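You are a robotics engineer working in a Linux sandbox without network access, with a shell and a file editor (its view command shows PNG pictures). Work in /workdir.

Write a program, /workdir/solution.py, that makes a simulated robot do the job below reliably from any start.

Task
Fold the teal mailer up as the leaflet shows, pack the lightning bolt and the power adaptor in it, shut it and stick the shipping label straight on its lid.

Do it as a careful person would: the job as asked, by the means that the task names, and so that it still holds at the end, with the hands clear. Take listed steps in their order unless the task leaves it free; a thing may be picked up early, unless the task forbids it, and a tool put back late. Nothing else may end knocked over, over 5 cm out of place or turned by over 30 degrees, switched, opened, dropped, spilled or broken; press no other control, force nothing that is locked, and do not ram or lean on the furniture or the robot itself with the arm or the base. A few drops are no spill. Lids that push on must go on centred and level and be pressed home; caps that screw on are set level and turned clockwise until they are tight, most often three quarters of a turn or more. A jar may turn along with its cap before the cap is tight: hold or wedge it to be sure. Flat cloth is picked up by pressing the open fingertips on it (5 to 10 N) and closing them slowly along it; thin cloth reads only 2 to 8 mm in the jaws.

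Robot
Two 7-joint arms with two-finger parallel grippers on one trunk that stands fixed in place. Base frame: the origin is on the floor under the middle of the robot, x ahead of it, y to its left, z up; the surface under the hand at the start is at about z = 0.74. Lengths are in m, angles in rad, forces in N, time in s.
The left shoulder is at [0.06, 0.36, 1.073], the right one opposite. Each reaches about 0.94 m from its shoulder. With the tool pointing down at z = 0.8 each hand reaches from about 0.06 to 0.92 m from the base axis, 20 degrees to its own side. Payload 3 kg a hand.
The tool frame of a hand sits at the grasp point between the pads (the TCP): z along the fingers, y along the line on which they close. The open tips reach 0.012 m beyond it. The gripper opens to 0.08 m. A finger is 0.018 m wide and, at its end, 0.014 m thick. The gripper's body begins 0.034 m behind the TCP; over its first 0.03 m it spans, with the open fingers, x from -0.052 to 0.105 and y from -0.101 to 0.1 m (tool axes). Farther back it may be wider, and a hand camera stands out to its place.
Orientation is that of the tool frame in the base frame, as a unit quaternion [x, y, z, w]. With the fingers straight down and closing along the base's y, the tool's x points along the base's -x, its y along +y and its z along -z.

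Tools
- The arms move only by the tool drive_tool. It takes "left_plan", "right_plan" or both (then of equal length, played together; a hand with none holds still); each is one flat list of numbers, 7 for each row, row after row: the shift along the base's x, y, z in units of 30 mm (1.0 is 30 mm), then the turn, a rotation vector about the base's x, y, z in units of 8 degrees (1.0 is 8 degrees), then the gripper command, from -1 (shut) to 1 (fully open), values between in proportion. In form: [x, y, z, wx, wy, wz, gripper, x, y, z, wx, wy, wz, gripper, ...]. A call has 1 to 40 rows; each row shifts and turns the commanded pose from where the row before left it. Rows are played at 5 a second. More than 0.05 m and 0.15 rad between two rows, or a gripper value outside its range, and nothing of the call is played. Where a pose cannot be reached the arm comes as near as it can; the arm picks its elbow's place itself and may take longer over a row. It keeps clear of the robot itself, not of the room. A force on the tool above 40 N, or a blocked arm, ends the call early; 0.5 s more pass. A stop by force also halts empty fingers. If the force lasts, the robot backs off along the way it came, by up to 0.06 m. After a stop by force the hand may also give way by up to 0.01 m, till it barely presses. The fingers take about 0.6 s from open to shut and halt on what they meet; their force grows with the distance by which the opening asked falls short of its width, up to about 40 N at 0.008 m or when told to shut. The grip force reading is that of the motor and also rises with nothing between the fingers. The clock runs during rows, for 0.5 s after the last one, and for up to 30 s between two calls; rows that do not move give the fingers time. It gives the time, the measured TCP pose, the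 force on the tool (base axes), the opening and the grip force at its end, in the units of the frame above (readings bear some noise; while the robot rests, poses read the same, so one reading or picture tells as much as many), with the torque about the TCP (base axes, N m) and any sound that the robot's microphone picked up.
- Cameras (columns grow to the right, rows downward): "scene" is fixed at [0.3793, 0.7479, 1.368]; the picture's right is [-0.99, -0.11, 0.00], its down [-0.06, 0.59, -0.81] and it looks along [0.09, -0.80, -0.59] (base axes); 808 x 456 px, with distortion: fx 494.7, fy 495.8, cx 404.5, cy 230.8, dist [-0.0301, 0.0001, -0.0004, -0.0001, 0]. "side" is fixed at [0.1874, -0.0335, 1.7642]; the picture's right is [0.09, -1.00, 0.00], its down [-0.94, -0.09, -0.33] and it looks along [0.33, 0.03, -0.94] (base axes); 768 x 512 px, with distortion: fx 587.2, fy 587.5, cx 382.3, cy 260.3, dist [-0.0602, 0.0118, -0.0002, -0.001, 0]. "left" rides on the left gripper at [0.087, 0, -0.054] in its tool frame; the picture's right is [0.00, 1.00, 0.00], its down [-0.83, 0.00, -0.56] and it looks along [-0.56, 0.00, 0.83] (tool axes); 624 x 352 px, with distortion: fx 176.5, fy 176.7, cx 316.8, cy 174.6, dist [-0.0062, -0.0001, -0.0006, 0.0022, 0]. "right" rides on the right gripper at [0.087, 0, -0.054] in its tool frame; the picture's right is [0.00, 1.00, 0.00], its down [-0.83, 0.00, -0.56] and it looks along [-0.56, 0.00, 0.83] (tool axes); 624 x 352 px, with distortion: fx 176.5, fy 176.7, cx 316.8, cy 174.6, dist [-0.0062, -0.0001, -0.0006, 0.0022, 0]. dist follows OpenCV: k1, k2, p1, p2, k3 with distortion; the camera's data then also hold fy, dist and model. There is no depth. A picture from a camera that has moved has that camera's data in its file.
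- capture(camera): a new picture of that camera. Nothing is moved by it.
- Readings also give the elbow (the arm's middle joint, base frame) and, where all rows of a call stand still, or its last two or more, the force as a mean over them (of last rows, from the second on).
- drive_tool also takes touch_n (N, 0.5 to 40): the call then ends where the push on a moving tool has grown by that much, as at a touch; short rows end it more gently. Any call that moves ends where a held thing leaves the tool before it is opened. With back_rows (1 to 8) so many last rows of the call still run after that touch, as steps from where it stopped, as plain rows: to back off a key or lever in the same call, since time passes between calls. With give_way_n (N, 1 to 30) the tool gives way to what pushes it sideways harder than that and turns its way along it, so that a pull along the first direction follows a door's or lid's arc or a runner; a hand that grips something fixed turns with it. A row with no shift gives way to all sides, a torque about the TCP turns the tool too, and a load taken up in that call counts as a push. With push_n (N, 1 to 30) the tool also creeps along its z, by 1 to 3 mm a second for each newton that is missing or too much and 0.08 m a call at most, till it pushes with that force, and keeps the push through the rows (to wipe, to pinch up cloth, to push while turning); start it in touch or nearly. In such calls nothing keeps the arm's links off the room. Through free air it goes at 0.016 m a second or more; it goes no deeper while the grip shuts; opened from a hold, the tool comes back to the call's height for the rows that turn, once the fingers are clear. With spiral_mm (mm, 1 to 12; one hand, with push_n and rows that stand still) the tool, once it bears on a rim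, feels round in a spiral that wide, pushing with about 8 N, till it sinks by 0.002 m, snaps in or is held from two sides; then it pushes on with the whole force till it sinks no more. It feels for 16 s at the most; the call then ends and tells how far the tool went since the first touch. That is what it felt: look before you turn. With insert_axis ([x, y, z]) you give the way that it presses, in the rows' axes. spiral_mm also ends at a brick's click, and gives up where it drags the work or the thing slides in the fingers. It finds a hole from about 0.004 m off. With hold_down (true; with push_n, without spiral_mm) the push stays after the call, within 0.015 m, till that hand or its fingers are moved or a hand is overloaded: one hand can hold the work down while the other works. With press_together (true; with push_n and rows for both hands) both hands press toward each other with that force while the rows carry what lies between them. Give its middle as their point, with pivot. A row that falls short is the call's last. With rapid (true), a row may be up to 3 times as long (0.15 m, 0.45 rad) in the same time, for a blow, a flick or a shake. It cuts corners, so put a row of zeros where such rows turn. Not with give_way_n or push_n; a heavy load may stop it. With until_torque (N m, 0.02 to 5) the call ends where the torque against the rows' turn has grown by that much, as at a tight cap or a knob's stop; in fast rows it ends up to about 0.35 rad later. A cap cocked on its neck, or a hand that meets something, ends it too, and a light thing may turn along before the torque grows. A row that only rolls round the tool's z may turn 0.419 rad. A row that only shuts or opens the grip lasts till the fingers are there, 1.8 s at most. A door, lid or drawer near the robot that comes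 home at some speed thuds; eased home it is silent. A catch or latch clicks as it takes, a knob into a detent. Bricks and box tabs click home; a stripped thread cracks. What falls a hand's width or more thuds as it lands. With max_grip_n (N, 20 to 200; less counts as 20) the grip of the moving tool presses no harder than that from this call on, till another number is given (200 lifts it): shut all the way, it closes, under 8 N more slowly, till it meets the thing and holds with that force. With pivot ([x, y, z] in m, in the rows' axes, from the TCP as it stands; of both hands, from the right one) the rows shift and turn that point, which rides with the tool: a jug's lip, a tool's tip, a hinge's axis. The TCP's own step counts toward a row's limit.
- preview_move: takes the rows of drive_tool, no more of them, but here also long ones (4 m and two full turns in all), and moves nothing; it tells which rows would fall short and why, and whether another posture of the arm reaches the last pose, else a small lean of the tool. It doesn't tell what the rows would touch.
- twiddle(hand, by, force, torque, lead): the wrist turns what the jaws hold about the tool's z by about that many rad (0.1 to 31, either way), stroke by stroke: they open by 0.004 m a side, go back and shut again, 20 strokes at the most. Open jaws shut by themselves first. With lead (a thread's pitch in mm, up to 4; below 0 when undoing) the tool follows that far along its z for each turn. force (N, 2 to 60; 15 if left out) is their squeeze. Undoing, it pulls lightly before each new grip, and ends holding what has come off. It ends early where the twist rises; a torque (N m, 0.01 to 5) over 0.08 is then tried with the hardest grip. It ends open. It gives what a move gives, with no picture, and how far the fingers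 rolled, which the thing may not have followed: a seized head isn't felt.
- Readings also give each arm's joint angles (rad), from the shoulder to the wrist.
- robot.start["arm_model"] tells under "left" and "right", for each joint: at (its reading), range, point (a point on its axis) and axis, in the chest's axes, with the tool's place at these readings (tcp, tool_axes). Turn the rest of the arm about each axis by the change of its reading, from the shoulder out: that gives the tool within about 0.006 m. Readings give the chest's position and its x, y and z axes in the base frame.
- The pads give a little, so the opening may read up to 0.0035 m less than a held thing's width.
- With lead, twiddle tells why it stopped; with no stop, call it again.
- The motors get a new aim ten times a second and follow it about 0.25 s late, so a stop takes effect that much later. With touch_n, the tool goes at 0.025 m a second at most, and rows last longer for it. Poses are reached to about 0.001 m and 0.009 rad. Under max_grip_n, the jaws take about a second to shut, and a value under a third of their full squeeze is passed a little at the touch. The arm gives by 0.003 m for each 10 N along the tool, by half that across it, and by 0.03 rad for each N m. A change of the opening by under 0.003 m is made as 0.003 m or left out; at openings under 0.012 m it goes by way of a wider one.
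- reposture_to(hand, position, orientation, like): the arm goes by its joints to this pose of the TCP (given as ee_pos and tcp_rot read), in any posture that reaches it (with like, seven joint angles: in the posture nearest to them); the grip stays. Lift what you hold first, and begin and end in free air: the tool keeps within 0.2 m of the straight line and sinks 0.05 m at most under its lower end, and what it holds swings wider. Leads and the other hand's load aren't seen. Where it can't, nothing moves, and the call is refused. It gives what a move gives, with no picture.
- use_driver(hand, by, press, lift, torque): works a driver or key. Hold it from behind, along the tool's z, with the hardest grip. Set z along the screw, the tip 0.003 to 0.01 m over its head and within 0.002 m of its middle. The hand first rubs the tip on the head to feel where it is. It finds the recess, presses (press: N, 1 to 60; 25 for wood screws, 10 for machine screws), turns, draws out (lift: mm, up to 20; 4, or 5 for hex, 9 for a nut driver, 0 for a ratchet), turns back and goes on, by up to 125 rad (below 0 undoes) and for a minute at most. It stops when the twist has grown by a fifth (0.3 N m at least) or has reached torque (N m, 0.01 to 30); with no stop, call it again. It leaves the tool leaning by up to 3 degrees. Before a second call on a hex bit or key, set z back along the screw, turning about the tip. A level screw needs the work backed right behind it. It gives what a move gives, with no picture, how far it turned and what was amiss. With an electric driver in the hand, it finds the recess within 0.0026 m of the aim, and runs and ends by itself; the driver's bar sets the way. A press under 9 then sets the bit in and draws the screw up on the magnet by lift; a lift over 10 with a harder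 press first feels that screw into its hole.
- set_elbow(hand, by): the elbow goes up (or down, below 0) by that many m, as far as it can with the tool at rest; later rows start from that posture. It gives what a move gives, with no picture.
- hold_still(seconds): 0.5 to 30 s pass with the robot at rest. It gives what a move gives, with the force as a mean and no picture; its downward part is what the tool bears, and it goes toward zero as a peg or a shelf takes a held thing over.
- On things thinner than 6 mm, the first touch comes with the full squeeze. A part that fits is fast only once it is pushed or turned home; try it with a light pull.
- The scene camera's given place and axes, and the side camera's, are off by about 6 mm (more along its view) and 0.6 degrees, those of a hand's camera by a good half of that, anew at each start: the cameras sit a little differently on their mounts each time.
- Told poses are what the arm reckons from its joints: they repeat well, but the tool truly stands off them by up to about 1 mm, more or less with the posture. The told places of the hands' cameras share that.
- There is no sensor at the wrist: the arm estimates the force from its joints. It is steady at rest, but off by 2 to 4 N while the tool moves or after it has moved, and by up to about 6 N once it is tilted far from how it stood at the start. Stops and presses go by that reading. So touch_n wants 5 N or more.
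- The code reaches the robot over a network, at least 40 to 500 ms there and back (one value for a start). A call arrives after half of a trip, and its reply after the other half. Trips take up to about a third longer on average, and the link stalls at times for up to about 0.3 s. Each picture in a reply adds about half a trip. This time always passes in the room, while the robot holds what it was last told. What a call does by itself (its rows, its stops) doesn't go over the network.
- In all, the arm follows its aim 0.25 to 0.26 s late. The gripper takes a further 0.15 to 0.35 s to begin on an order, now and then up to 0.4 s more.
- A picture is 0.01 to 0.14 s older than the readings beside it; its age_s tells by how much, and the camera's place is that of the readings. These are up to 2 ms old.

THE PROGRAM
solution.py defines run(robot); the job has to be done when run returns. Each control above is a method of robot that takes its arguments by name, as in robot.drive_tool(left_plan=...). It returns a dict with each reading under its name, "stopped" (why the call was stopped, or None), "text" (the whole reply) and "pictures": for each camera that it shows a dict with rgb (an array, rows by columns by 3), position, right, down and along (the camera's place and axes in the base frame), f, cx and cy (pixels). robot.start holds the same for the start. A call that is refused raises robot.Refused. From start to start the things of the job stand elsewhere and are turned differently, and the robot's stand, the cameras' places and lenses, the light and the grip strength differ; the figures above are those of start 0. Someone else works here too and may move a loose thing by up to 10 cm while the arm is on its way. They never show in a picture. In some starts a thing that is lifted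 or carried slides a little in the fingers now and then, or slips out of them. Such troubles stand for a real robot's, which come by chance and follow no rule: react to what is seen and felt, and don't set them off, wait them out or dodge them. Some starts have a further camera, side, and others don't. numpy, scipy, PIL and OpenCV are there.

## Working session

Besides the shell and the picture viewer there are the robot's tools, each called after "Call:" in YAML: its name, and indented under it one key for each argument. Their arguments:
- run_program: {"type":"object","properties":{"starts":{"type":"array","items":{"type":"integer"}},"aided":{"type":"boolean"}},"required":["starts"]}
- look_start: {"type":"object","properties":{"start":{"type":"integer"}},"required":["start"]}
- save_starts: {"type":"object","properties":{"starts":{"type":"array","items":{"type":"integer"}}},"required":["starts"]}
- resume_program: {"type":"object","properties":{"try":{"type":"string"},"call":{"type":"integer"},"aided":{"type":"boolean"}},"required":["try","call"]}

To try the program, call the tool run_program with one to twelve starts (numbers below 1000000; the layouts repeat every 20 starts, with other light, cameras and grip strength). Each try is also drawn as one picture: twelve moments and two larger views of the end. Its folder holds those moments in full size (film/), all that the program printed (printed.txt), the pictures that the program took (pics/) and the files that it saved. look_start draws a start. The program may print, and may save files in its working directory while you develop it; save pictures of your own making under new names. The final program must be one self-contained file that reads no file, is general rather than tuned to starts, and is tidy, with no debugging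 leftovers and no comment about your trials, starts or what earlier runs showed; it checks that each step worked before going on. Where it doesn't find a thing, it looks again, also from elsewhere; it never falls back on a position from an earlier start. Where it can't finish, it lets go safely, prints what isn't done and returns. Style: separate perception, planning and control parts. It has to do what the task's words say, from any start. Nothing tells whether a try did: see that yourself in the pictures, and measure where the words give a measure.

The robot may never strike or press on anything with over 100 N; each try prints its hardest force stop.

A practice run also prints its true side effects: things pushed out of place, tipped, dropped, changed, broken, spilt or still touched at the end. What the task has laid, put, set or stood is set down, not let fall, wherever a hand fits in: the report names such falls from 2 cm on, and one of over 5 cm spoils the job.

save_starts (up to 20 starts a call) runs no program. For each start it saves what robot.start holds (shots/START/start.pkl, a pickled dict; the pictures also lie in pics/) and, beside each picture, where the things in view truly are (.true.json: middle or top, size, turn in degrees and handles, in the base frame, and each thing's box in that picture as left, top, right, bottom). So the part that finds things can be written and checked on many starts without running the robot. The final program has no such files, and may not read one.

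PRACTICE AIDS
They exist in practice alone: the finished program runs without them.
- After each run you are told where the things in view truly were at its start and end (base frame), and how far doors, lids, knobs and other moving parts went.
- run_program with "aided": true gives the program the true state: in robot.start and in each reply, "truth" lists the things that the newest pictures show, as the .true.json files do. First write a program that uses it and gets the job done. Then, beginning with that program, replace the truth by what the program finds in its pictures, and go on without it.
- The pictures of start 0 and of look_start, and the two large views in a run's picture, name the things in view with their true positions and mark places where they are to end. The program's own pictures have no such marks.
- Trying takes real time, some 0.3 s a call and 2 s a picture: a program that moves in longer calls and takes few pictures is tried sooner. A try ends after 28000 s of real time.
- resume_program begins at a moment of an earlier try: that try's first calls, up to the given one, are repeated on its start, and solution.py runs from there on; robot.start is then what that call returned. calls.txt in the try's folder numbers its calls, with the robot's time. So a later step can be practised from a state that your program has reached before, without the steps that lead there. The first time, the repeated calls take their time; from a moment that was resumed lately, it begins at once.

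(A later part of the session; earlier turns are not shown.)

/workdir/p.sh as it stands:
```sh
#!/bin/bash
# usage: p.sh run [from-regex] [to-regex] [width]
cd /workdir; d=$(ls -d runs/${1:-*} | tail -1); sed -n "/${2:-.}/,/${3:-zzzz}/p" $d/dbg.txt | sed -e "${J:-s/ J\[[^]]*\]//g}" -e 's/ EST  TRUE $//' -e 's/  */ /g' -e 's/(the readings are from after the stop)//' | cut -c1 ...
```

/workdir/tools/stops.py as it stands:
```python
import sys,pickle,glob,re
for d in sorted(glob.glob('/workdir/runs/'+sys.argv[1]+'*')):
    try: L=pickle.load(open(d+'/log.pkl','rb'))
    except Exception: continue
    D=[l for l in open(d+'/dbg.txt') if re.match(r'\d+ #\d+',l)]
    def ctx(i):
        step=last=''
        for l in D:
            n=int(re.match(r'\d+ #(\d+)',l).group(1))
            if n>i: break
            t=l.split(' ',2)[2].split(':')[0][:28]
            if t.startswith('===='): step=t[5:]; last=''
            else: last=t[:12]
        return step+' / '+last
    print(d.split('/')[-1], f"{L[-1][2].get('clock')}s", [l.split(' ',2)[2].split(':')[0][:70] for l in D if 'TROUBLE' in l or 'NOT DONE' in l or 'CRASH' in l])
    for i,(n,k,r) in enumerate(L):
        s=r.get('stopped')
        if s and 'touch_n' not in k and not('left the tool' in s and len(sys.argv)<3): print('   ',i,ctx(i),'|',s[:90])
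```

Call:
run_program:
  starts: [313,317,310,306]
  aided: true

```text
start 313: the program ran to its end; ended at 915 s after 480 calls; force stops 6, the hardest at 54 N; side effects: none; picture: runs/102_start313/film.png
truly, at the start (base frame, m): teal mailer middle [0.335, -0.046, 0.741], turned -76.0 degrees; lightning bolt middle [0.588, 0.245, 0.748], turned 178.0 degrees; teal mailer inside top [0.339, -0.045, 0.743], turned -76.0 degrees; power adaptor middle [0.417, 0.265, 0.751], turned 141.0 degrees; shipping label middle [0.457, -0.395, 0.815], turned -69.0 degrees; label feeder middle [0.492, -0.381, 0.777], turned -69.0 degrees; teal mailer right back ear middle [0.446, -0.138, 0.741], turned to 0.0 degrees (shut 90.0, open 0.0); teal mailer right lid wing middle [0.529, -0.108, 0.741], turned to 0.0 degrees (shut 90.0, open 0.0); teal mailer right inner wall middle [0.38, -0.235, 0.741], turned to 0.0 degrees (shut 90.0, open 0.0); teal mailer right wall top middle [0.372, -0.202, 0.741], turned to 0.0 degrees (shut 90.0, open 0.0); teal mailer right outer wall middle [0.364, -0.168, 0.741], turned to -0.0 degrees (shut 90.0, open 0.0); teal mailer left lid wing middle [0.48, 0.097, 0.741], turned to 0.0 degrees (shut 90.0, open 0.0); pink neon reel middle [0.775, 0.33, 0.758], turned 12.0 degrees; teal mailer tuck flap middle [0.585, 0.014, 0.741], turned to -0.0 degrees (shut 90.0, open 0.0); teal mailer lid middle [0.505, -0.005, 0.741], turned to -0.0 degrees (shut 90.0, open 0.0); teal mailer back wall middle [0.421, -0.026, 0.741], turned to -0.0 degrees (shut 90.0, open 0.0)
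truly, at the end (base frame, m): teal mailer middle [0.473, 0.01, 0.741], turned -90.0 degrees; lightning bolt middle [0.472, 0.031, 0.751], turned 134.0 degrees; teal mailer inside top [0.477, 0.01, 0.743], turned -90.0 degrees; power adaptor middle [0.679, 0.262, 0.751], turned 134.0 degrees; shipping label middle [0.457, -0.395, 0.815], turned -69.0 degrees; teal mailer tuck flap middle [0.521, 0.01, 0.942], turned to -0.0 degrees (shut 90.0, open 0.0); teal mailer right lid wing middle [0.526, -0.096, 0.86], turned to -0.3 degrees (shut 90.0, open 0.0); teal mailer left lid wing middle [0.528, 0.115, 0.86], turned to -0.0 degrees (shut 90.0, open 0.0); teal mailer left wall top middle [0.474, 0.1, 0.805], turned to 87.7 degrees (shut 90.0, open 0.0); teal mailer right wall top middle [0.473, -0.08, 0.805], turned to 89.2 degrees (shut 90.0, open 0.0); teal mailer lid middle [0.527, 0.01, 0.859], turned to 4.9 degrees (shut 90.0, open 0.0); teal mailer left outer wall middle [0.474, 0.104, 0.773], turned to 89.6 degrees (shut 90.0, open 0.0); teal mailer right outer wall middle [0.473, -0.084, 0.773], turned to 89.6 degrees (shut 90.0, open 0.0); teal mailer left inner wall middle [0.474, 0.096, 0.774], turned to 91.6 degrees (shut 90.0, open 0.0); teal mailer right inner wall middle [0.473, -0.076, 0.774], turned to 90.2 degrees (shut 90.0, open 0.0); teal mailer left front ear middle [0.442, 0.1, 0.772], turned to 89.5 degrees (shut 90.0, open 0.0)
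truly, parts that move: teal mailer right back ear turns from 90 (shut) to 0 (open) degrees: 0 at the start, -15.8 to 149.9 on the way, 89.5 at the end; teal mailer right lid wing turns from 90 (shut) to 0 (open) degrees: 0 at the start, -0.5 to 0.2 on the way, -0.3 at the end; teal mailer right inner wall turns from 90 (shut) to 0 (open) degrees: 0 at the start, -0.3 to 111.8 on the way, 90.2 at the end; teal mailer right wall top turns from 90 (shut) to 0 (open) degrees: 0 at the start, -0.5 to 98.5 on the way, 89.2 at the end; teal mailer right outer wall turns from 90 (shut) to 0 (open) degrees: -0 at the start, -2.5 to 90.4 on the way, 89.6 at the end; teal mailer left lid wing turns from 90 (shut) to 0 (open) degrees: 0 at the start, -0.1 to 0 on the way, -0 at the end; teal mailer tuck flap turns from 90 (shut) to 0 (open) degrees: -0 at the start, -0 to -0 on the way, -0 at the end; teal mailer lid turns from 90 (shut) to 0 (open) degrees: -0 at the start, -0 to 8.3 on the way, 4.9 at the end
Trouble in making room: stopped in row 4 (left hand): the held thing left the tool
Trouble in packing the power adaptor: stopped in row 4 (left hand): the force on the tool passed its limit at 50 N (the readings are from after the stop)
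Trouble in packing the power adaptor: stopped in row 4 (left hand): the force on the tool passed its limit at 54 N (the readings are from after the stop)
Trouble in packing the power adaptor: stopped in row 4 (left hand): the force on the tool passed its limit at 49 N (the readings are from after the stop)
Trouble in packing the power adaptor: stopped in row 4 (left hand): the force on the tool passed its limit at 49 N (the readings are from after the stop)
Trouble in packing the power adaptor: stopped in row 4 (left hand): the force on the tool passed its limit at 48 N (the readings are from after the stop)
Trouble in packing the power adaptor: stopped in row 4 (left hand): the force on the tool passed its limit at 48 N (the readings are from after the stop)
Trouble in packing the power adaptor: the power adaptor is not where it was
NOT DONE packing the power adaptor

start 317: the program ran to its end; ended at 1058 s after 483 calls; force stops 0; side effects: none; picture: runs/102_start317/film.png
truly, at the start (base frame, m): teal mailer middle [0.439, 0.071, 0.741], turned -49.0 degrees; lightning bolt middle [0.438, 0.4, 0.748], turned -108.0 degrees; teal mailer inside top [0.442, 0.074, 0.743], turned -49.0 degrees; power adaptor middle [0.325, 0.44, 0.751], turned 154.0 degrees; shipping label middle [0.464, -0.241, 0.815], turned -62.0 degrees; teal mailer right inner wall middle [0.566, -0.075, 0.741], turned to 0.0 degrees (shut 90.0, open 0.0); teal mailer right wall top middle [0.544, -0.049, 0.741], turned to 0.0 degrees (shut 90.0, open 0.0); label feeder middle [0.497, -0.224, 0.777], turned -62.0 degrees; mailer leaflet middle [0.826, 0.093, 0.873], turned -87.0 degrees; teal mailer right outer wall middle [0.521, -0.023, 0.741], turned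 to -0.0 degrees (shut 90.0, open 0.0); teal mailer right back ear middle [0.58, 0.041, 0.741], turned to 0.0 degrees (shut 90.0, open 0.0); teal mailer left lid wing middle [0.502, 0.265, 0.741], turned to 0.0 degrees (shut 90.0, open 0.0); teal mailer right front ear middle [0.449, -0.072, 0.741], turned to -0.0 degrees (shut 90.0, open 0.0); teal mailer right lid wing middle [0.64, 0.106, 0.741], turned to 0.0 degrees (shut 90.0, open 0.0); teal mailer tuck flap middle [0.633, 0.24, 0.741], turned to -0.0 degrees (shut 90.0, open 0.0); teal mailer left back ear middle [0.429, 0.215, 0.741], turned to 0.0 degrees (shut 90.0, open 0.0)
truly, at the end (base frame, m): teal mailer middle [0.482, 0.006, 0.741], turned -93.0 degrees; lightning bolt middle [0.48, 0.032, 0.751], turned -49.0 degrees; teal mailer inside top [0.486, 0.006, 0.743], turned -93.0 degrees; power adaptor middle [0.478, -0.031, 0.754], turned 175.0 degrees; shipping label middle [0.484, -0.015, 0.806], turned -93.0 degrees; teal mailer left wall top middle [0.487, 0.096, 0.805], turned to 87.6 degrees (shut 90.0, open 0.0); teal mailer right wall top middle [0.478, -0.084, 0.804], turned to 90.5 degrees (shut 90.0, open 0.0); label feeder middle [0.497, -0.224, 0.777], turned -62.0 degrees; teal mailer left lid wing middle [0.487, 0.087, 0.781], turned to 93.8 degrees (shut 90.0, open 0.0); teal mailer right lid wing middle [0.479, -0.075, 0.781], turned to 92.4 degrees (shut 90.0, open 0.0); teal mailer left outer wall middle [0.487, 0.1, 0.773], turned to 89.6 degrees (shut 90.0, open 0.0); teal mailer left inner wall middle [0.487, 0.092, 0.774], turned to 91.7 degrees (shut 90.0, open 0.0); teal mailer right outer wall middle [0.477, -0.087, 0.773], turned to 89.6 degrees (shut 90.0, open 0.0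); teal mailer left front ear middle [0.455, 0.098, 0.772], turned to 89.5 degrees (shut 90.0, open 0.0); teal mailer right inner wall middle [0.478, -0.08, 0.773], turned to 88.9 degrees (shut 90.0, open 0.0); teal mailer left back ear middle [0.518, 0.095, 0.771], turned to 89.5 degrees (shut 90.0, open 0.0)
truly, parts that move: teal mailer right inner wall turns from 90 (shut) to 0 (open) degrees: 0 at the start, -0.1 to 95.2 on the way, 88.9 at the end; teal mailer right wall top turns from 90 (shut) to 0 (open) degrees: 0 at the start, -0.3 to 98.3 on the way, 90.5 at the end; teal mailer right outer wall turns from 90 (shut) to 0 (open) degrees: -0 at the start, -2.5 to 89.9 on the way, 89.6 at the end; teal mailer right back ear turns from 90 (shut) to 0 (open) degrees: 0 at the start, -14.9 to 151.1 on the way, 89.5 at the end; teal mailer left lid wing turns from 90 (shut) to 0 (open) degrees: 0 at the start, -35.8 to 161.9 on the way, 93.8 at the end; teal mailer right front ear turns from 90 (shut) to 0 (open) degrees: -0 at the start, -15.9 to 142.1 on the way, 89.5 at the end; teal mailer right lid wing turns from 90 (shut) to 0 (open) degrees: 0 at the start, -0.6 to 159.2 on the way, 92.4 at the end; teal mailer tuck flap turns from 90 (shut) to 0 (open) degrees: -0 at the start, -0.3 to 121.6 on the way, 90 at the end

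start 310: the program ran to its end; ended at 930 s after 499 calls; force stops 0; side effects: none; picture: runs/102_start310/film.png
truly, at the start (base frame, m): teal mailer middle [0.324, 0.005, 0.741], turned -91.0 degrees; lightning bolt middle [0.31, 0.346, 0.748], turned -87.0 degrees; teal mailer inside top [0.328, 0.005, 0.743], turned -91.0 degrees; power adaptor middle [0.51, 0.253, 0.751], turned -113.0 degrees; shipping label middle [0.478, -0.296, 0.815], turned -114.0 degrees; mailer leaflet middle [0.776, -0.063, 0.873], turned -89.0 degrees; label feeder middle [0.512, -0.311, 0.777], turned -114.0 degrees; teal mailer right lid wing middle [0.497, -0.103, 0.741], turned to 0.0 degrees (shut 90.0, open 0.0); teal mailer tuck flap middle [0.581, 0.0, 0.741], turned to -0.0 degrees (shut 90.0, open 0.0); teal mailer lid middle [0.498, 0.002, 0.741], turned to -0.0 degrees (shut 90.0, open 0.0); teal mailer right back ear middle [0.408, -0.111, 0.741], turned to 0.0 degrees (shut 90.0, open 0.0); teal mailer left lid wing middle [0.501, 0.107, 0.741], turned to 0.0 degrees (shut 90.0, open 0.0); teal mailer left back ear middle [0.413, 0.119, 0.741], turned to 0.0 degrees (shut 90.0, open 0.0); teal mailer left inner wall middle [0.328, 0.2, 0.741], turned to 0.0 degrees (shut 90.0, open 0.0); teal mailer left wall top middle [0.327, 0.165, 0.741], turned to 0.0 degrees (shut 90.0, open 0.0); teal mailer back wall middle [0.412, 0.004, 0.741], turned to -0.0 degrees (shut 90.0, open 0.0)
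truly, at the end (base frame, m): teal mailer middle [0.478, 0.003, 0.741], turned -91.0 degrees; lightning bolt middle [0.477, 0.027, 0.751], turned -48.0 degrees; teal mailer inside top [0.482, 0.003, 0.743], turned -91.0 degrees; power adaptor middle [0.473, -0.036, 0.754], turned -2.0 degrees; shipping label middle [0.477, -0.019, 0.804], turned -92.0 degrees; teal mailer left wall top middle [0.48, 0.094, 0.805], turned to 86.9 degrees (shut 90.0, open 0.0); teal mailer right wall top middle [0.475, -0.087, 0.805], turned to 90.0 degrees (shut 90.0, open 0.0); teal mailer right lid wing middle [0.477, -0.077, 0.779], turned to 93.5 degrees (shut 90.0, open 0.0); teal mailer left lid wing middle [0.481, 0.084, 0.779], turned to 93.4 degrees (shut 90.0, open 0.0); teal mailer right outer wall middle [0.475, -0.09, 0.773], turned to 89.6 degrees (shut 90.0, open 0.0); teal mailer left outer wall middle [0.48, 0.097, 0.773], turned to 89.6 degrees (shut 90.0, open 0.0); teal mailer left inner wall middle [0.48, 0.09, 0.774], turned to 92.4 degrees (shut 90.0, open 0.0); teal mailer right inner wall middle [0.475, -0.083, 0.774], turned to 89.3 degrees (shut 90.0, open 0.0); teal mailer left front ear middle [0.448, 0.094, 0.772], turned to 89.5 degrees (shut 90.0, open 0.0); teal mailer right back ear middle [0.506, -0.087, 0.771], turned to 89.5 degrees (shut 90.0, open 0.0); teal mailer right front ear middle [0.444, -0.086, 0.772], turned to 89.5 degrees (shut 90.0, open 0.0)
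truly, parts that move: teal mailer right lid wing turns from 90 (shut) to 0 (open) degrees: 0 at the start, -0.8 to 162.6 on the way, 93.5 at the end; teal mailer tuck flap turns from 90 (shut) to 0 (open) degrees: -0 at the start, -0 to 120.9 on the way, 88.1 at the end; teal mailer lid turns from 90 (shut) to 0 (open) degrees: -0 at the start, -0 to 91.5 on the way, 91.5 at the end; teal mailer right back ear turns from 90 (shut) to 0 (open) degrees: 0 at the start, -16.9 to 149.6 on the way, 89.5 at the end; teal mailer left lid wing turns from 90 (shut) to 0 (open) degrees: 0 at the start, -40.7 to 162.6 on the way, 93.4 at the end; teal mailer left back ear turns from 90 (shut) to 0 (open) degrees: 0 at the start, -16.9 to 153.5 on the way, 89.5 at the end; teal mailer left inner wall turns from 90 (shut) to 0 (open) degrees: 0 at the start, 0 to 121 on the way, 92.4 at the end; teal mailer left wall top turns from 90 (shut) to 0 (open) degrees: 0 at the start, -0.3 to 89.3 on the way, 86.9 at the end
Trouble in packing the lightning bolt: a hand fell short of its pose

start 306: the program ran to its end; ended at 921 s after 473 calls; force stops 1, the hardest at 40 N; side effects: none; picture: runs/102_start306/film.png
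truly, at the start (base frame, m): teal mailer middle [0.457, -0.013, 0.741], turned -78.0 degrees; lightning bolt middle [0.744, 0.174, 0.748], turned 7.0 degrees; teal mailer inside top [0.461, -0.012, 0.743], turned -78.0 degrees; power adaptor middle [0.574, 0.371, 0.751], turned 39.0 degrees; shipping label middle [0.643, -0.276, 0.815], turned -94.0 degrees; label feeder middle [0.681, -0.279, 0.777], turned -94.0 degrees; teal mailer right back ear middle [0.565, -0.109, 0.741], turned to 0.0 degrees (shut 90.0, open 0.0); teal mailer right inner wall middle [0.495, -0.203, 0.741], turned to 0.0 degrees (shut 90.0, open 0.0); teal mailer right wall top middle [0.489, -0.17, 0.741], turned to 0.0 degrees (shut 90.0, open 0.0); teal mailer right outer wall middle [0.482, -0.136, 0.741], turned to -0.0 degrees (shut 90.0, open 0.0); teal mailer right lid wing middle [0.649, -0.081, 0.741], turned to 0.0 degrees (shut 90.0, open 0.0); teal mailer left lid wing middle [0.607, 0.125, 0.741], turned to 0.0 degrees (shut 90.0, open 0.0); teal mailer left back ear middle [0.518, 0.117, 0.741], turned to 0.0 degrees (shut 90.0, open 0.0); teal mailer left inner wall middle [0.418, 0.177, 0.741], turned to 0.0 degrees (shut 90.0, open 0.0); teal mailer left wall top middle [0.425, 0.143, 0.741], turned to 0.0 degrees (shut 90.0, open 0.0); teal mailer back wall middle [0.543, 0.004, 0.741], turned to -0.0 degrees (shut 90.0, open 0.0)
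truly, at the end (base frame, m): teal mailer middle [0.474, 0.01, 0.741], turned -90.0 degrees; lightning bolt middle [0.468, 0.037, 0.751], turned -46.0 degrees; teal mailer inside top [0.478, 0.01, 0.743], turned -90.0 degrees; power adaptor middle [0.461, -0.027, 0.754], turned -2.0 degrees; shipping label middle [0.475, -0.011, 0.806], turned -90.0 degrees; teal mailer left wall top middle [0.473, 0.101, 0.805], turned to 86.7 degrees (shut 90.0, open 0.0); teal mailer right wall top middle [0.475, -0.08, 0.805], turned to 88.4 degrees (shut 90.0, open 0.0); teal mailer left lid wing middle [0.474, 0.09, 0.781], turned to 95.4 degrees (shut 90.0, open 0.0); teal mailer right lid wing middle [0.475, -0.071, 0.781], turned to 91.9 degrees (shut 90.0, open 0.0); teal mailer left outer wall middle [0.473, 0.104, 0.773], turned to 89.6 degrees (shut 90.0, open 0.0); teal mailer right outer wall middle [0.475, -0.083, 0.773], turned to 89.6 degrees (shut 90.0, open 0.0); teal mailer left inner wall middle [0.473, 0.097, 0.774], turned to 92.7 degrees (shut 90.0, open 0.0); teal mailer right inner wall middle [0.475, -0.076, 0.774], turned to 90.9 degrees (shut 90.0, open 0.0); teal mailer left front ear middle [0.441, 0.1, 0.772], turned to 89.5 degrees (shut 90.0, open 0.0); teal mailer left back ear middle [0.504, 0.101, 0.771], turned to 89.5 degrees (shut 90.0, open 0.0); teal mailer right front ear middle [0.443, -0.08, 0.772], turned to 89.5 degrees (shut 90.0, open 0.0)
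truly, parts that move: teal mailer right back ear turns from 90 (shut) to 0 (open) degrees: 0 at the start, -15.7 to 149.5 on the way, 89.5 at the end; teal mailer right inner wall turns from 90 (shut) to 0 (open) degrees: 0 at the start, 0 to 103.4 on the way, 90.9 at the end; teal mailer right wall top turns from 90 (shut) to 0 (open) degrees: 0 at the start, -0.1 to 97.9 on the way, 88.4 at the end; teal mailer right outer wall turns from 90 (shut) to 0 (open) degrees: -0 at the start, -2.2 to 90.4 on the way, 89.6 at the end; teal mailer right lid wing turns from 90 (shut) to 0 (open) degrees: 0 at the start, -0.5 to 159.5 on the way, 91.9 at the end; teal mailer left lid wing turns from 90 (shut) to 0 (open) degrees: 0 at the start, -42.1 to 165.1 on the way, 95.4 at the end; teal mailer left back ear turns from 90 (shut) to 0 (open) degrees: 0 at the start, -15.7 to 153.4 on the way, 89.5 at the end; teal mailer left inner wall turns from 90 (shut) to 0 (open) degrees: 0 at the start, 0 to 120.7 on the way, 92.7 at the end
```

```bash
cd /workdir && ./p.sh 102_start313 '==== making room 0' '==== sliding\|==== raising the front' 260; ./p.sh 102_start313 '==== packing the power adaptor 0' '==== packing the power adaptor 3' 260;  ./p.sh 102_start313 '==== packing the power adaptor 6' 'zzz' 260; python3 tools/stops.py 102; sed -n '/^def handy/,/^# ----/p' src/plan.py
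```

```text
22 #16 ==== making room 0:
29 #20 find lightning bolt 0: sup 0.73 at(585,245,-2) err(-2.6,-0.4,-0.0)
29 #20 lightning bolt to [620. 400. 740.] 0.0:
42 #25 hover 110: sup 0.89 at(588,244,-1) err(0.4,-0.5,1.0)
45 #28 hover 40: sup 0.74 at(623,299,2) err(-0.5,-0.8,2.3)
48 #31 hover 40: sup 0.63 at(622,300,1) err(-0.8,-0.1,1.2)
53 #33 gripped: l[-268.8 358.4 18. ] w40.0 F[0.8 0.6 1.5] box[-1. -0. 1.] -76/0 
59 #37 low: l[-367. 380.1 18. ] w40.0 F[2.1 0.8 0.6] box[-1. -0. 1.] -76/0 
66 #43 find power adaptor 0: sup 0.98 at(416,264,-38) err(-1.0,-0.8,1.0)
66 #43 power adaptor to [660. 280. 740.] -90.0:
77 #48 hover 110: sup 0.73 at(418,264,-39) err(1.1,-1.5,-0.0)
80 #51 hover 40: sup 0.66 at(419,264,-38) err(1.6,-1.1,1.3)
85 #53 gripped: l[-283. 151.6 22.7] w37.4 F[0.6 1.7 0.7] box[-1. -0. 1.] -76/0 
86 #54 TROUBLE stopped in row 4 (left hand): the held thing left the tool: l[-283.5 151.2 142.8] w27.4 F[ 2.6 0.2 -0.9] r[190.8 9.2 349.5] w0.0 F[-0.4 0.7 -1.1] box[-1. -0. 1.] -76/0 
94 #60 look: sup 1.00 at(335,-47,-76) err(0.3,-0.7,-0.3)
94 #60 ==== making room 1:
100 #64 find power adaptor 0: sup 0.98 at(409,255,-36) err(-0.7,-1.3,-0.1)
100 #64 power adaptor to [680. 260. 740.] -45.0:
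110 #69 hover 110: sup 0.73 at(411,254,-36) err(1.5,-1.8,-0.1)
113 #72 hover 40: sup 0.51 at(412,254,-35) err(2.2,-1.7,1.0)
119 #74 gripped: l[-276. 145.1 22.6] w37.4 F[2.4 0.5 1.2] box[-1. -0. 1.] -76/0 
125 #78 low: l[-218.3 407.2 23.1] w37.4 F[ 1.5 -1. 0.4] box[-1. -0. 1.] -76/0 
132 #84 look: sup 1.00 at(335,-47,-76) err(0.0,-0.6,-0.3)
132 #84 ==== raising the front wall 0:
633 #305 ==== packing the power adaptor 0:
639 #309 find power adaptor 0: sup 0.30 at(807,203,-95) err(127.6,-58.7,-49.0)
644 #313 find power adaptor 1: sup 0.87 at(678,262,-43) err(-1.1,0.2,2.5)
655 #319 hover 110: sup 0.67 at(680,260,-45) err(1.2,-1.6,0.6)
658 #322 hover 40: sup 0.43 at(681,261,-45) err(1.9,-1.1,0.6)
662 #323 TROUBLE stopped in row 4 (left hand): the force on the tool passed its limit at 50 N : l[-252.7 206.8 45.2] w69.6 F[ 2.5 -1.3 2.8] r[184.2 2.8 330.3] w0.0 F[-1.8 1.9 -0.9] box[-0. -1. 1.] -90/0 b=89 f=89 l=5
668 #329 look: sup 0.90 at(474,10,-90) err(1.2,-0.2,-0.4) EST b=90 f=90 l=4 TRUE b=89 f=89 l=5
668 #329 ==== packing the power adaptor 1:
674 #333 find power adaptor 0: sup 0.23 at(682,262,-107) err(3.3,-0.4,-61.1)
678 #337 find power adaptor 1: sup 0.88 at(678,263,-46) err(-1.0,0.8,0.3)
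690 #343 hover 110: sup 0.66 at(680,260,-45) err(1.0,-1.6,0.7)
693 #346 hover 40: sup 0.46 at(681,261,-46) err(2.2,-1.4,0.4)
696 #347 TROUBLE stopped in row 4 (left hand): the force on the tool passed its limit at 54 N : l[-253. 205.8 45.4] w69.9 F[ 3.2 -3.2 3.2] r[184.5 1. 330.2] w0.0 F[-1. 0.7 -1.3] box[-0. -1. 1.] -90/0 b=89 f=89 l=5
702 #353 look: sup 0.88 at(474,10,-90) err(1.2,-0.3,-0.3) EST b=90 f=90 l=4 TRUE b=89 f=89 l=5
702 #353 ==== packing the power adaptor 2:
708 #357 find power adaptor 0: sup 0.38 at(680,261,-41) err(0.8,-1.0,4.8)
714 #361 find power adaptor 1: sup 0.85 at(678,263,-46) err(-1.1,0.9,0.5)
727 #368 hover 110: sup 0.68 at(680,260,-46) err(1.3,-1.7,0.5)
730 #371 hover 40: sup 0.45 at(681,261,-45) err(2.0,-0.9,0.7)
734 #372 TROUBLE stopped in row 4 (left hand): the force on the tool passed its limit at 49 N : l[-253.3 205.4 44.9] w69.6 F[ 2.9 -3.6 1.9] r[184.9 0.5 329.9] w0.0 F[-1.6 1.4 -0.2] box[-0. -1. 1.] -90/0 b=89 f=89 l=5
740 #378 look: sup 0.90 at(474,10,-90) err(1.1,-0.4,-0.3) EST b=90 f=90 l=4 TRUE b=89 f=89 l=5
740 #378 ==== packing the power adaptor 3:
874 #456 ==== packing the power adaptor 6:
880 #460 find power adaptor 0: sup 0.16 at(695,263,-127) err(16.3,1.4,-80.5)
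885 #464 find power adaptor 1: sup 0.88 at(678,262,-46) err(-0.9,0.4,-0.0)
899 #471 hover 110: sup 0.73 at(680,260,-45) err(0.6,-2.1,0.9)
902 #474 hover 40: sup 0.33 at(680,260,-46) err(0.7,-2.3,0.4)
902 #474 TROUBLE the power adaptor is not where it was: l[-251.9 202.8 51.8] w69.9 F[0.5 0.7 0.5] r[185.1 0.6 329.8] w0.0 F[-0.4 1.3 -1. ] box[-0. -1. 1.] -90/0 b=89 f=89 l=5
913 #481 look: sup 0.90 at(474,10,-90) err(1.2,-0.4,-0.3) EST b=90 f=90 l=4 TRUE b=89 f=89 l=5
913 #481 NOT DONE packing the power adaptor:
913 #481 end: l[-185.6 -0.6 329.8] w0.0 F[-0. 1.3 0. ] r[184.4 1.2 329.7] w0.0 F[-0. 0.7 -0.1] box[-0. -1. 1.] -90/0 b=89 f=89 l=5
102_start306 Nones []
    50 raising the front wall  / in | stopped in row 2 (left hand): the force on the tool passed its limit at 40 N (the readings
102_start310 Nones ['TROUBLE a hand fell short of its pose']
102_start313 Nones ['TROUBLE stopped in row 4 (left hand)', 'TROUBLE stopped in row 4 (left hand)', 'TROUBLE stopped in row 4 (left hand)', 'TROUBLE stopped in row 4 (left hand)', 'TROUBLE stopped in row 4 (left hand)', 'TROUBLE stopped in row 4 (left hand)', 'TROUBLE stopped in row 4 (left hand)', 'TROUBLE the power adaptor is not where it was', 'NOT DONE packing the power adaptor']
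    322 packing the power adapt / hover 40 | stopped in row 4 (left hand): the force on the tool passed its limit at 50 N (the readings
    346 packing the power adapt / hover 40 | stopped in row 4 (left hand): the force on the tool passed its limit at 54 N (the readings
    371 packing the power adapt / hover 40 | stopped in row 4 (left hand): the force on the tool passed its limit at 49 N (the readings
    396 packing the power adapt / hover 40 | stopped in row 4 (left hand): the force on the tool passed its limit at 49 N (the readings
    422 packing the power adapt / hover 40 | stopped in row 4 (left hand): the force on the tool passed its limit at 48 N (the readings
    448 packing the power adapt / hover 40 | stopped in row 4 (left hand): the force on the tool passed its limit at 48 N (the readings
102_start317 Nones []
def handy(item, place):
    """An item looks the same turned half round; this is the way that suits the left wrist."""
    return place if abs(wrap(place.yaw + item.heading - 130)) <= 90 else Place(place.origin, place.yaw + 180)


# ---- the lid
```

View /workdir/runs/102_start313/film.png

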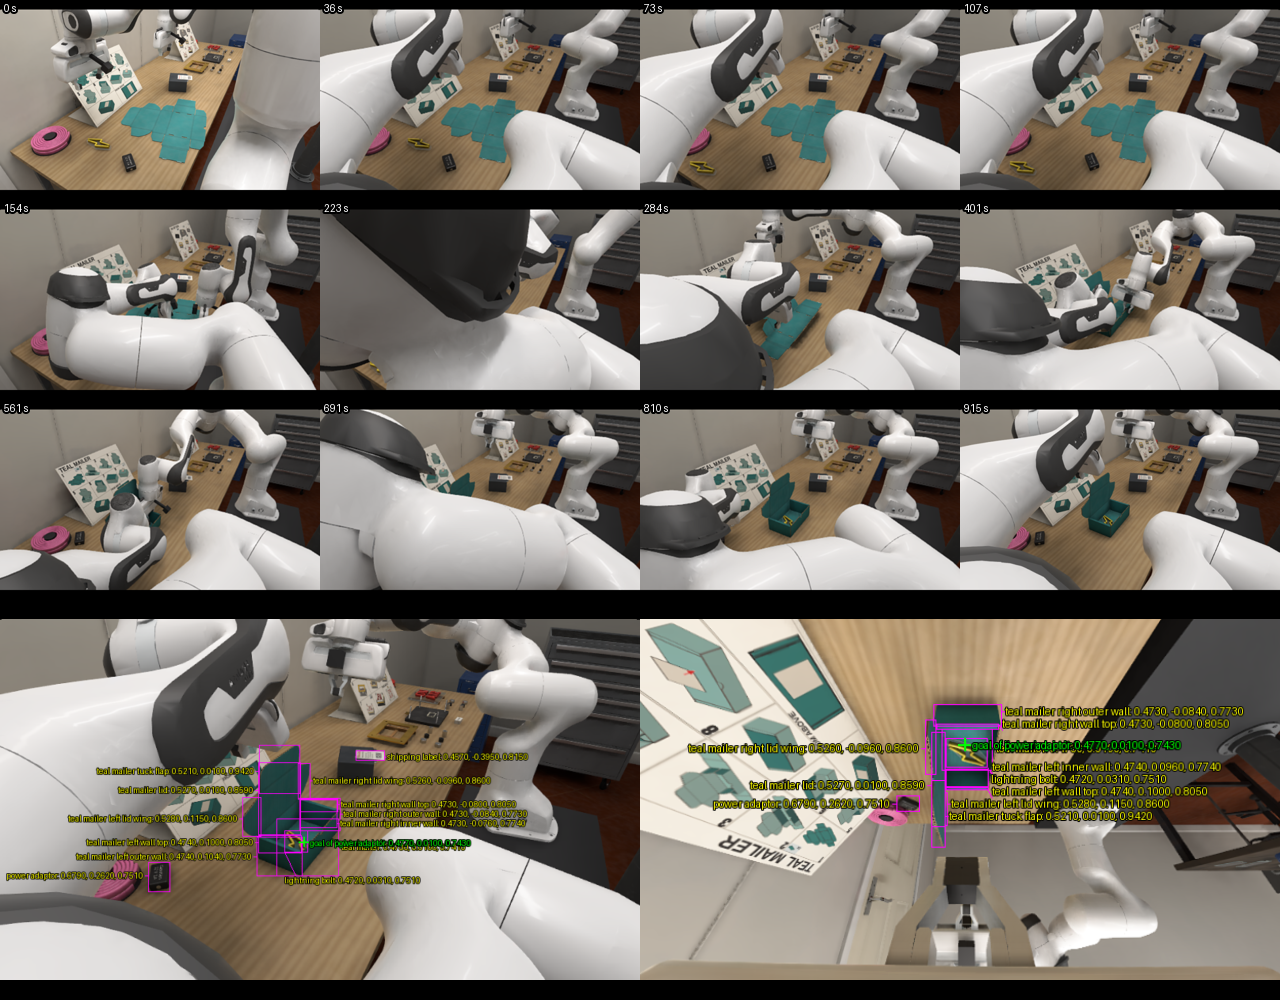

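```bash
cd /workdir; ls; wc -l src/*.py; cat final.sh b.sh; ls runs 2>/dev/null | tail
```

```text
__pycache__
b.sh
dry.sh
final.sh
old
p.sh
pics
runs
shots
solution.py
src
start0
tools
view
    78 src/card.py
   179 src/ctl.py
    60 src/dev.py
   136 src/geo.py
   792 src/job.py
   771 src/jobx.py
     1 src/m1.py
    12 src/main.py
   406 src/plan.py
   315 src/see.py
    13 src/t1.py
    15 src/t2.py
    33 src/t3.py
    19 src/t4.py
  2830 total
#!/bin/bash
cd /workdir; cat src/{geo,card,see,plan,ctl,job,main}.py | grep -v '^ *dbg(' | cat -s > /tmp/f0.py
python3 - <<'P'
import re
s=''.join(open(f'/workdir/src/{n}.py').read() for n in 'geo card see plan ctl job main'.split())
s=''.join(l for l in s.splitlines(True) if not l.strip().startswith('dbg('))
s=re.sub(r'\n{4,}','\n\n\n',s)
open('/workdir/solution.py','w').write(s.strip('\n')+'\n')
P
python3 -m py_compile solution.py && echo built final; grep -c dbg solution.py; wc -l solution.py
#!/bin/bash
# usage: b.sh part...   (concatenates src/part.py into solution.py)
cd /workdir; : > solution.py; for p in "$@"; do cat src/$p.py >> solution.py; done; python3 -m py_compile solution.py && echo built
099_start316
099_start317
099_start319
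100_start306
100_start316
101_start306
102_start306
102_start310
102_start313
102_start317
```

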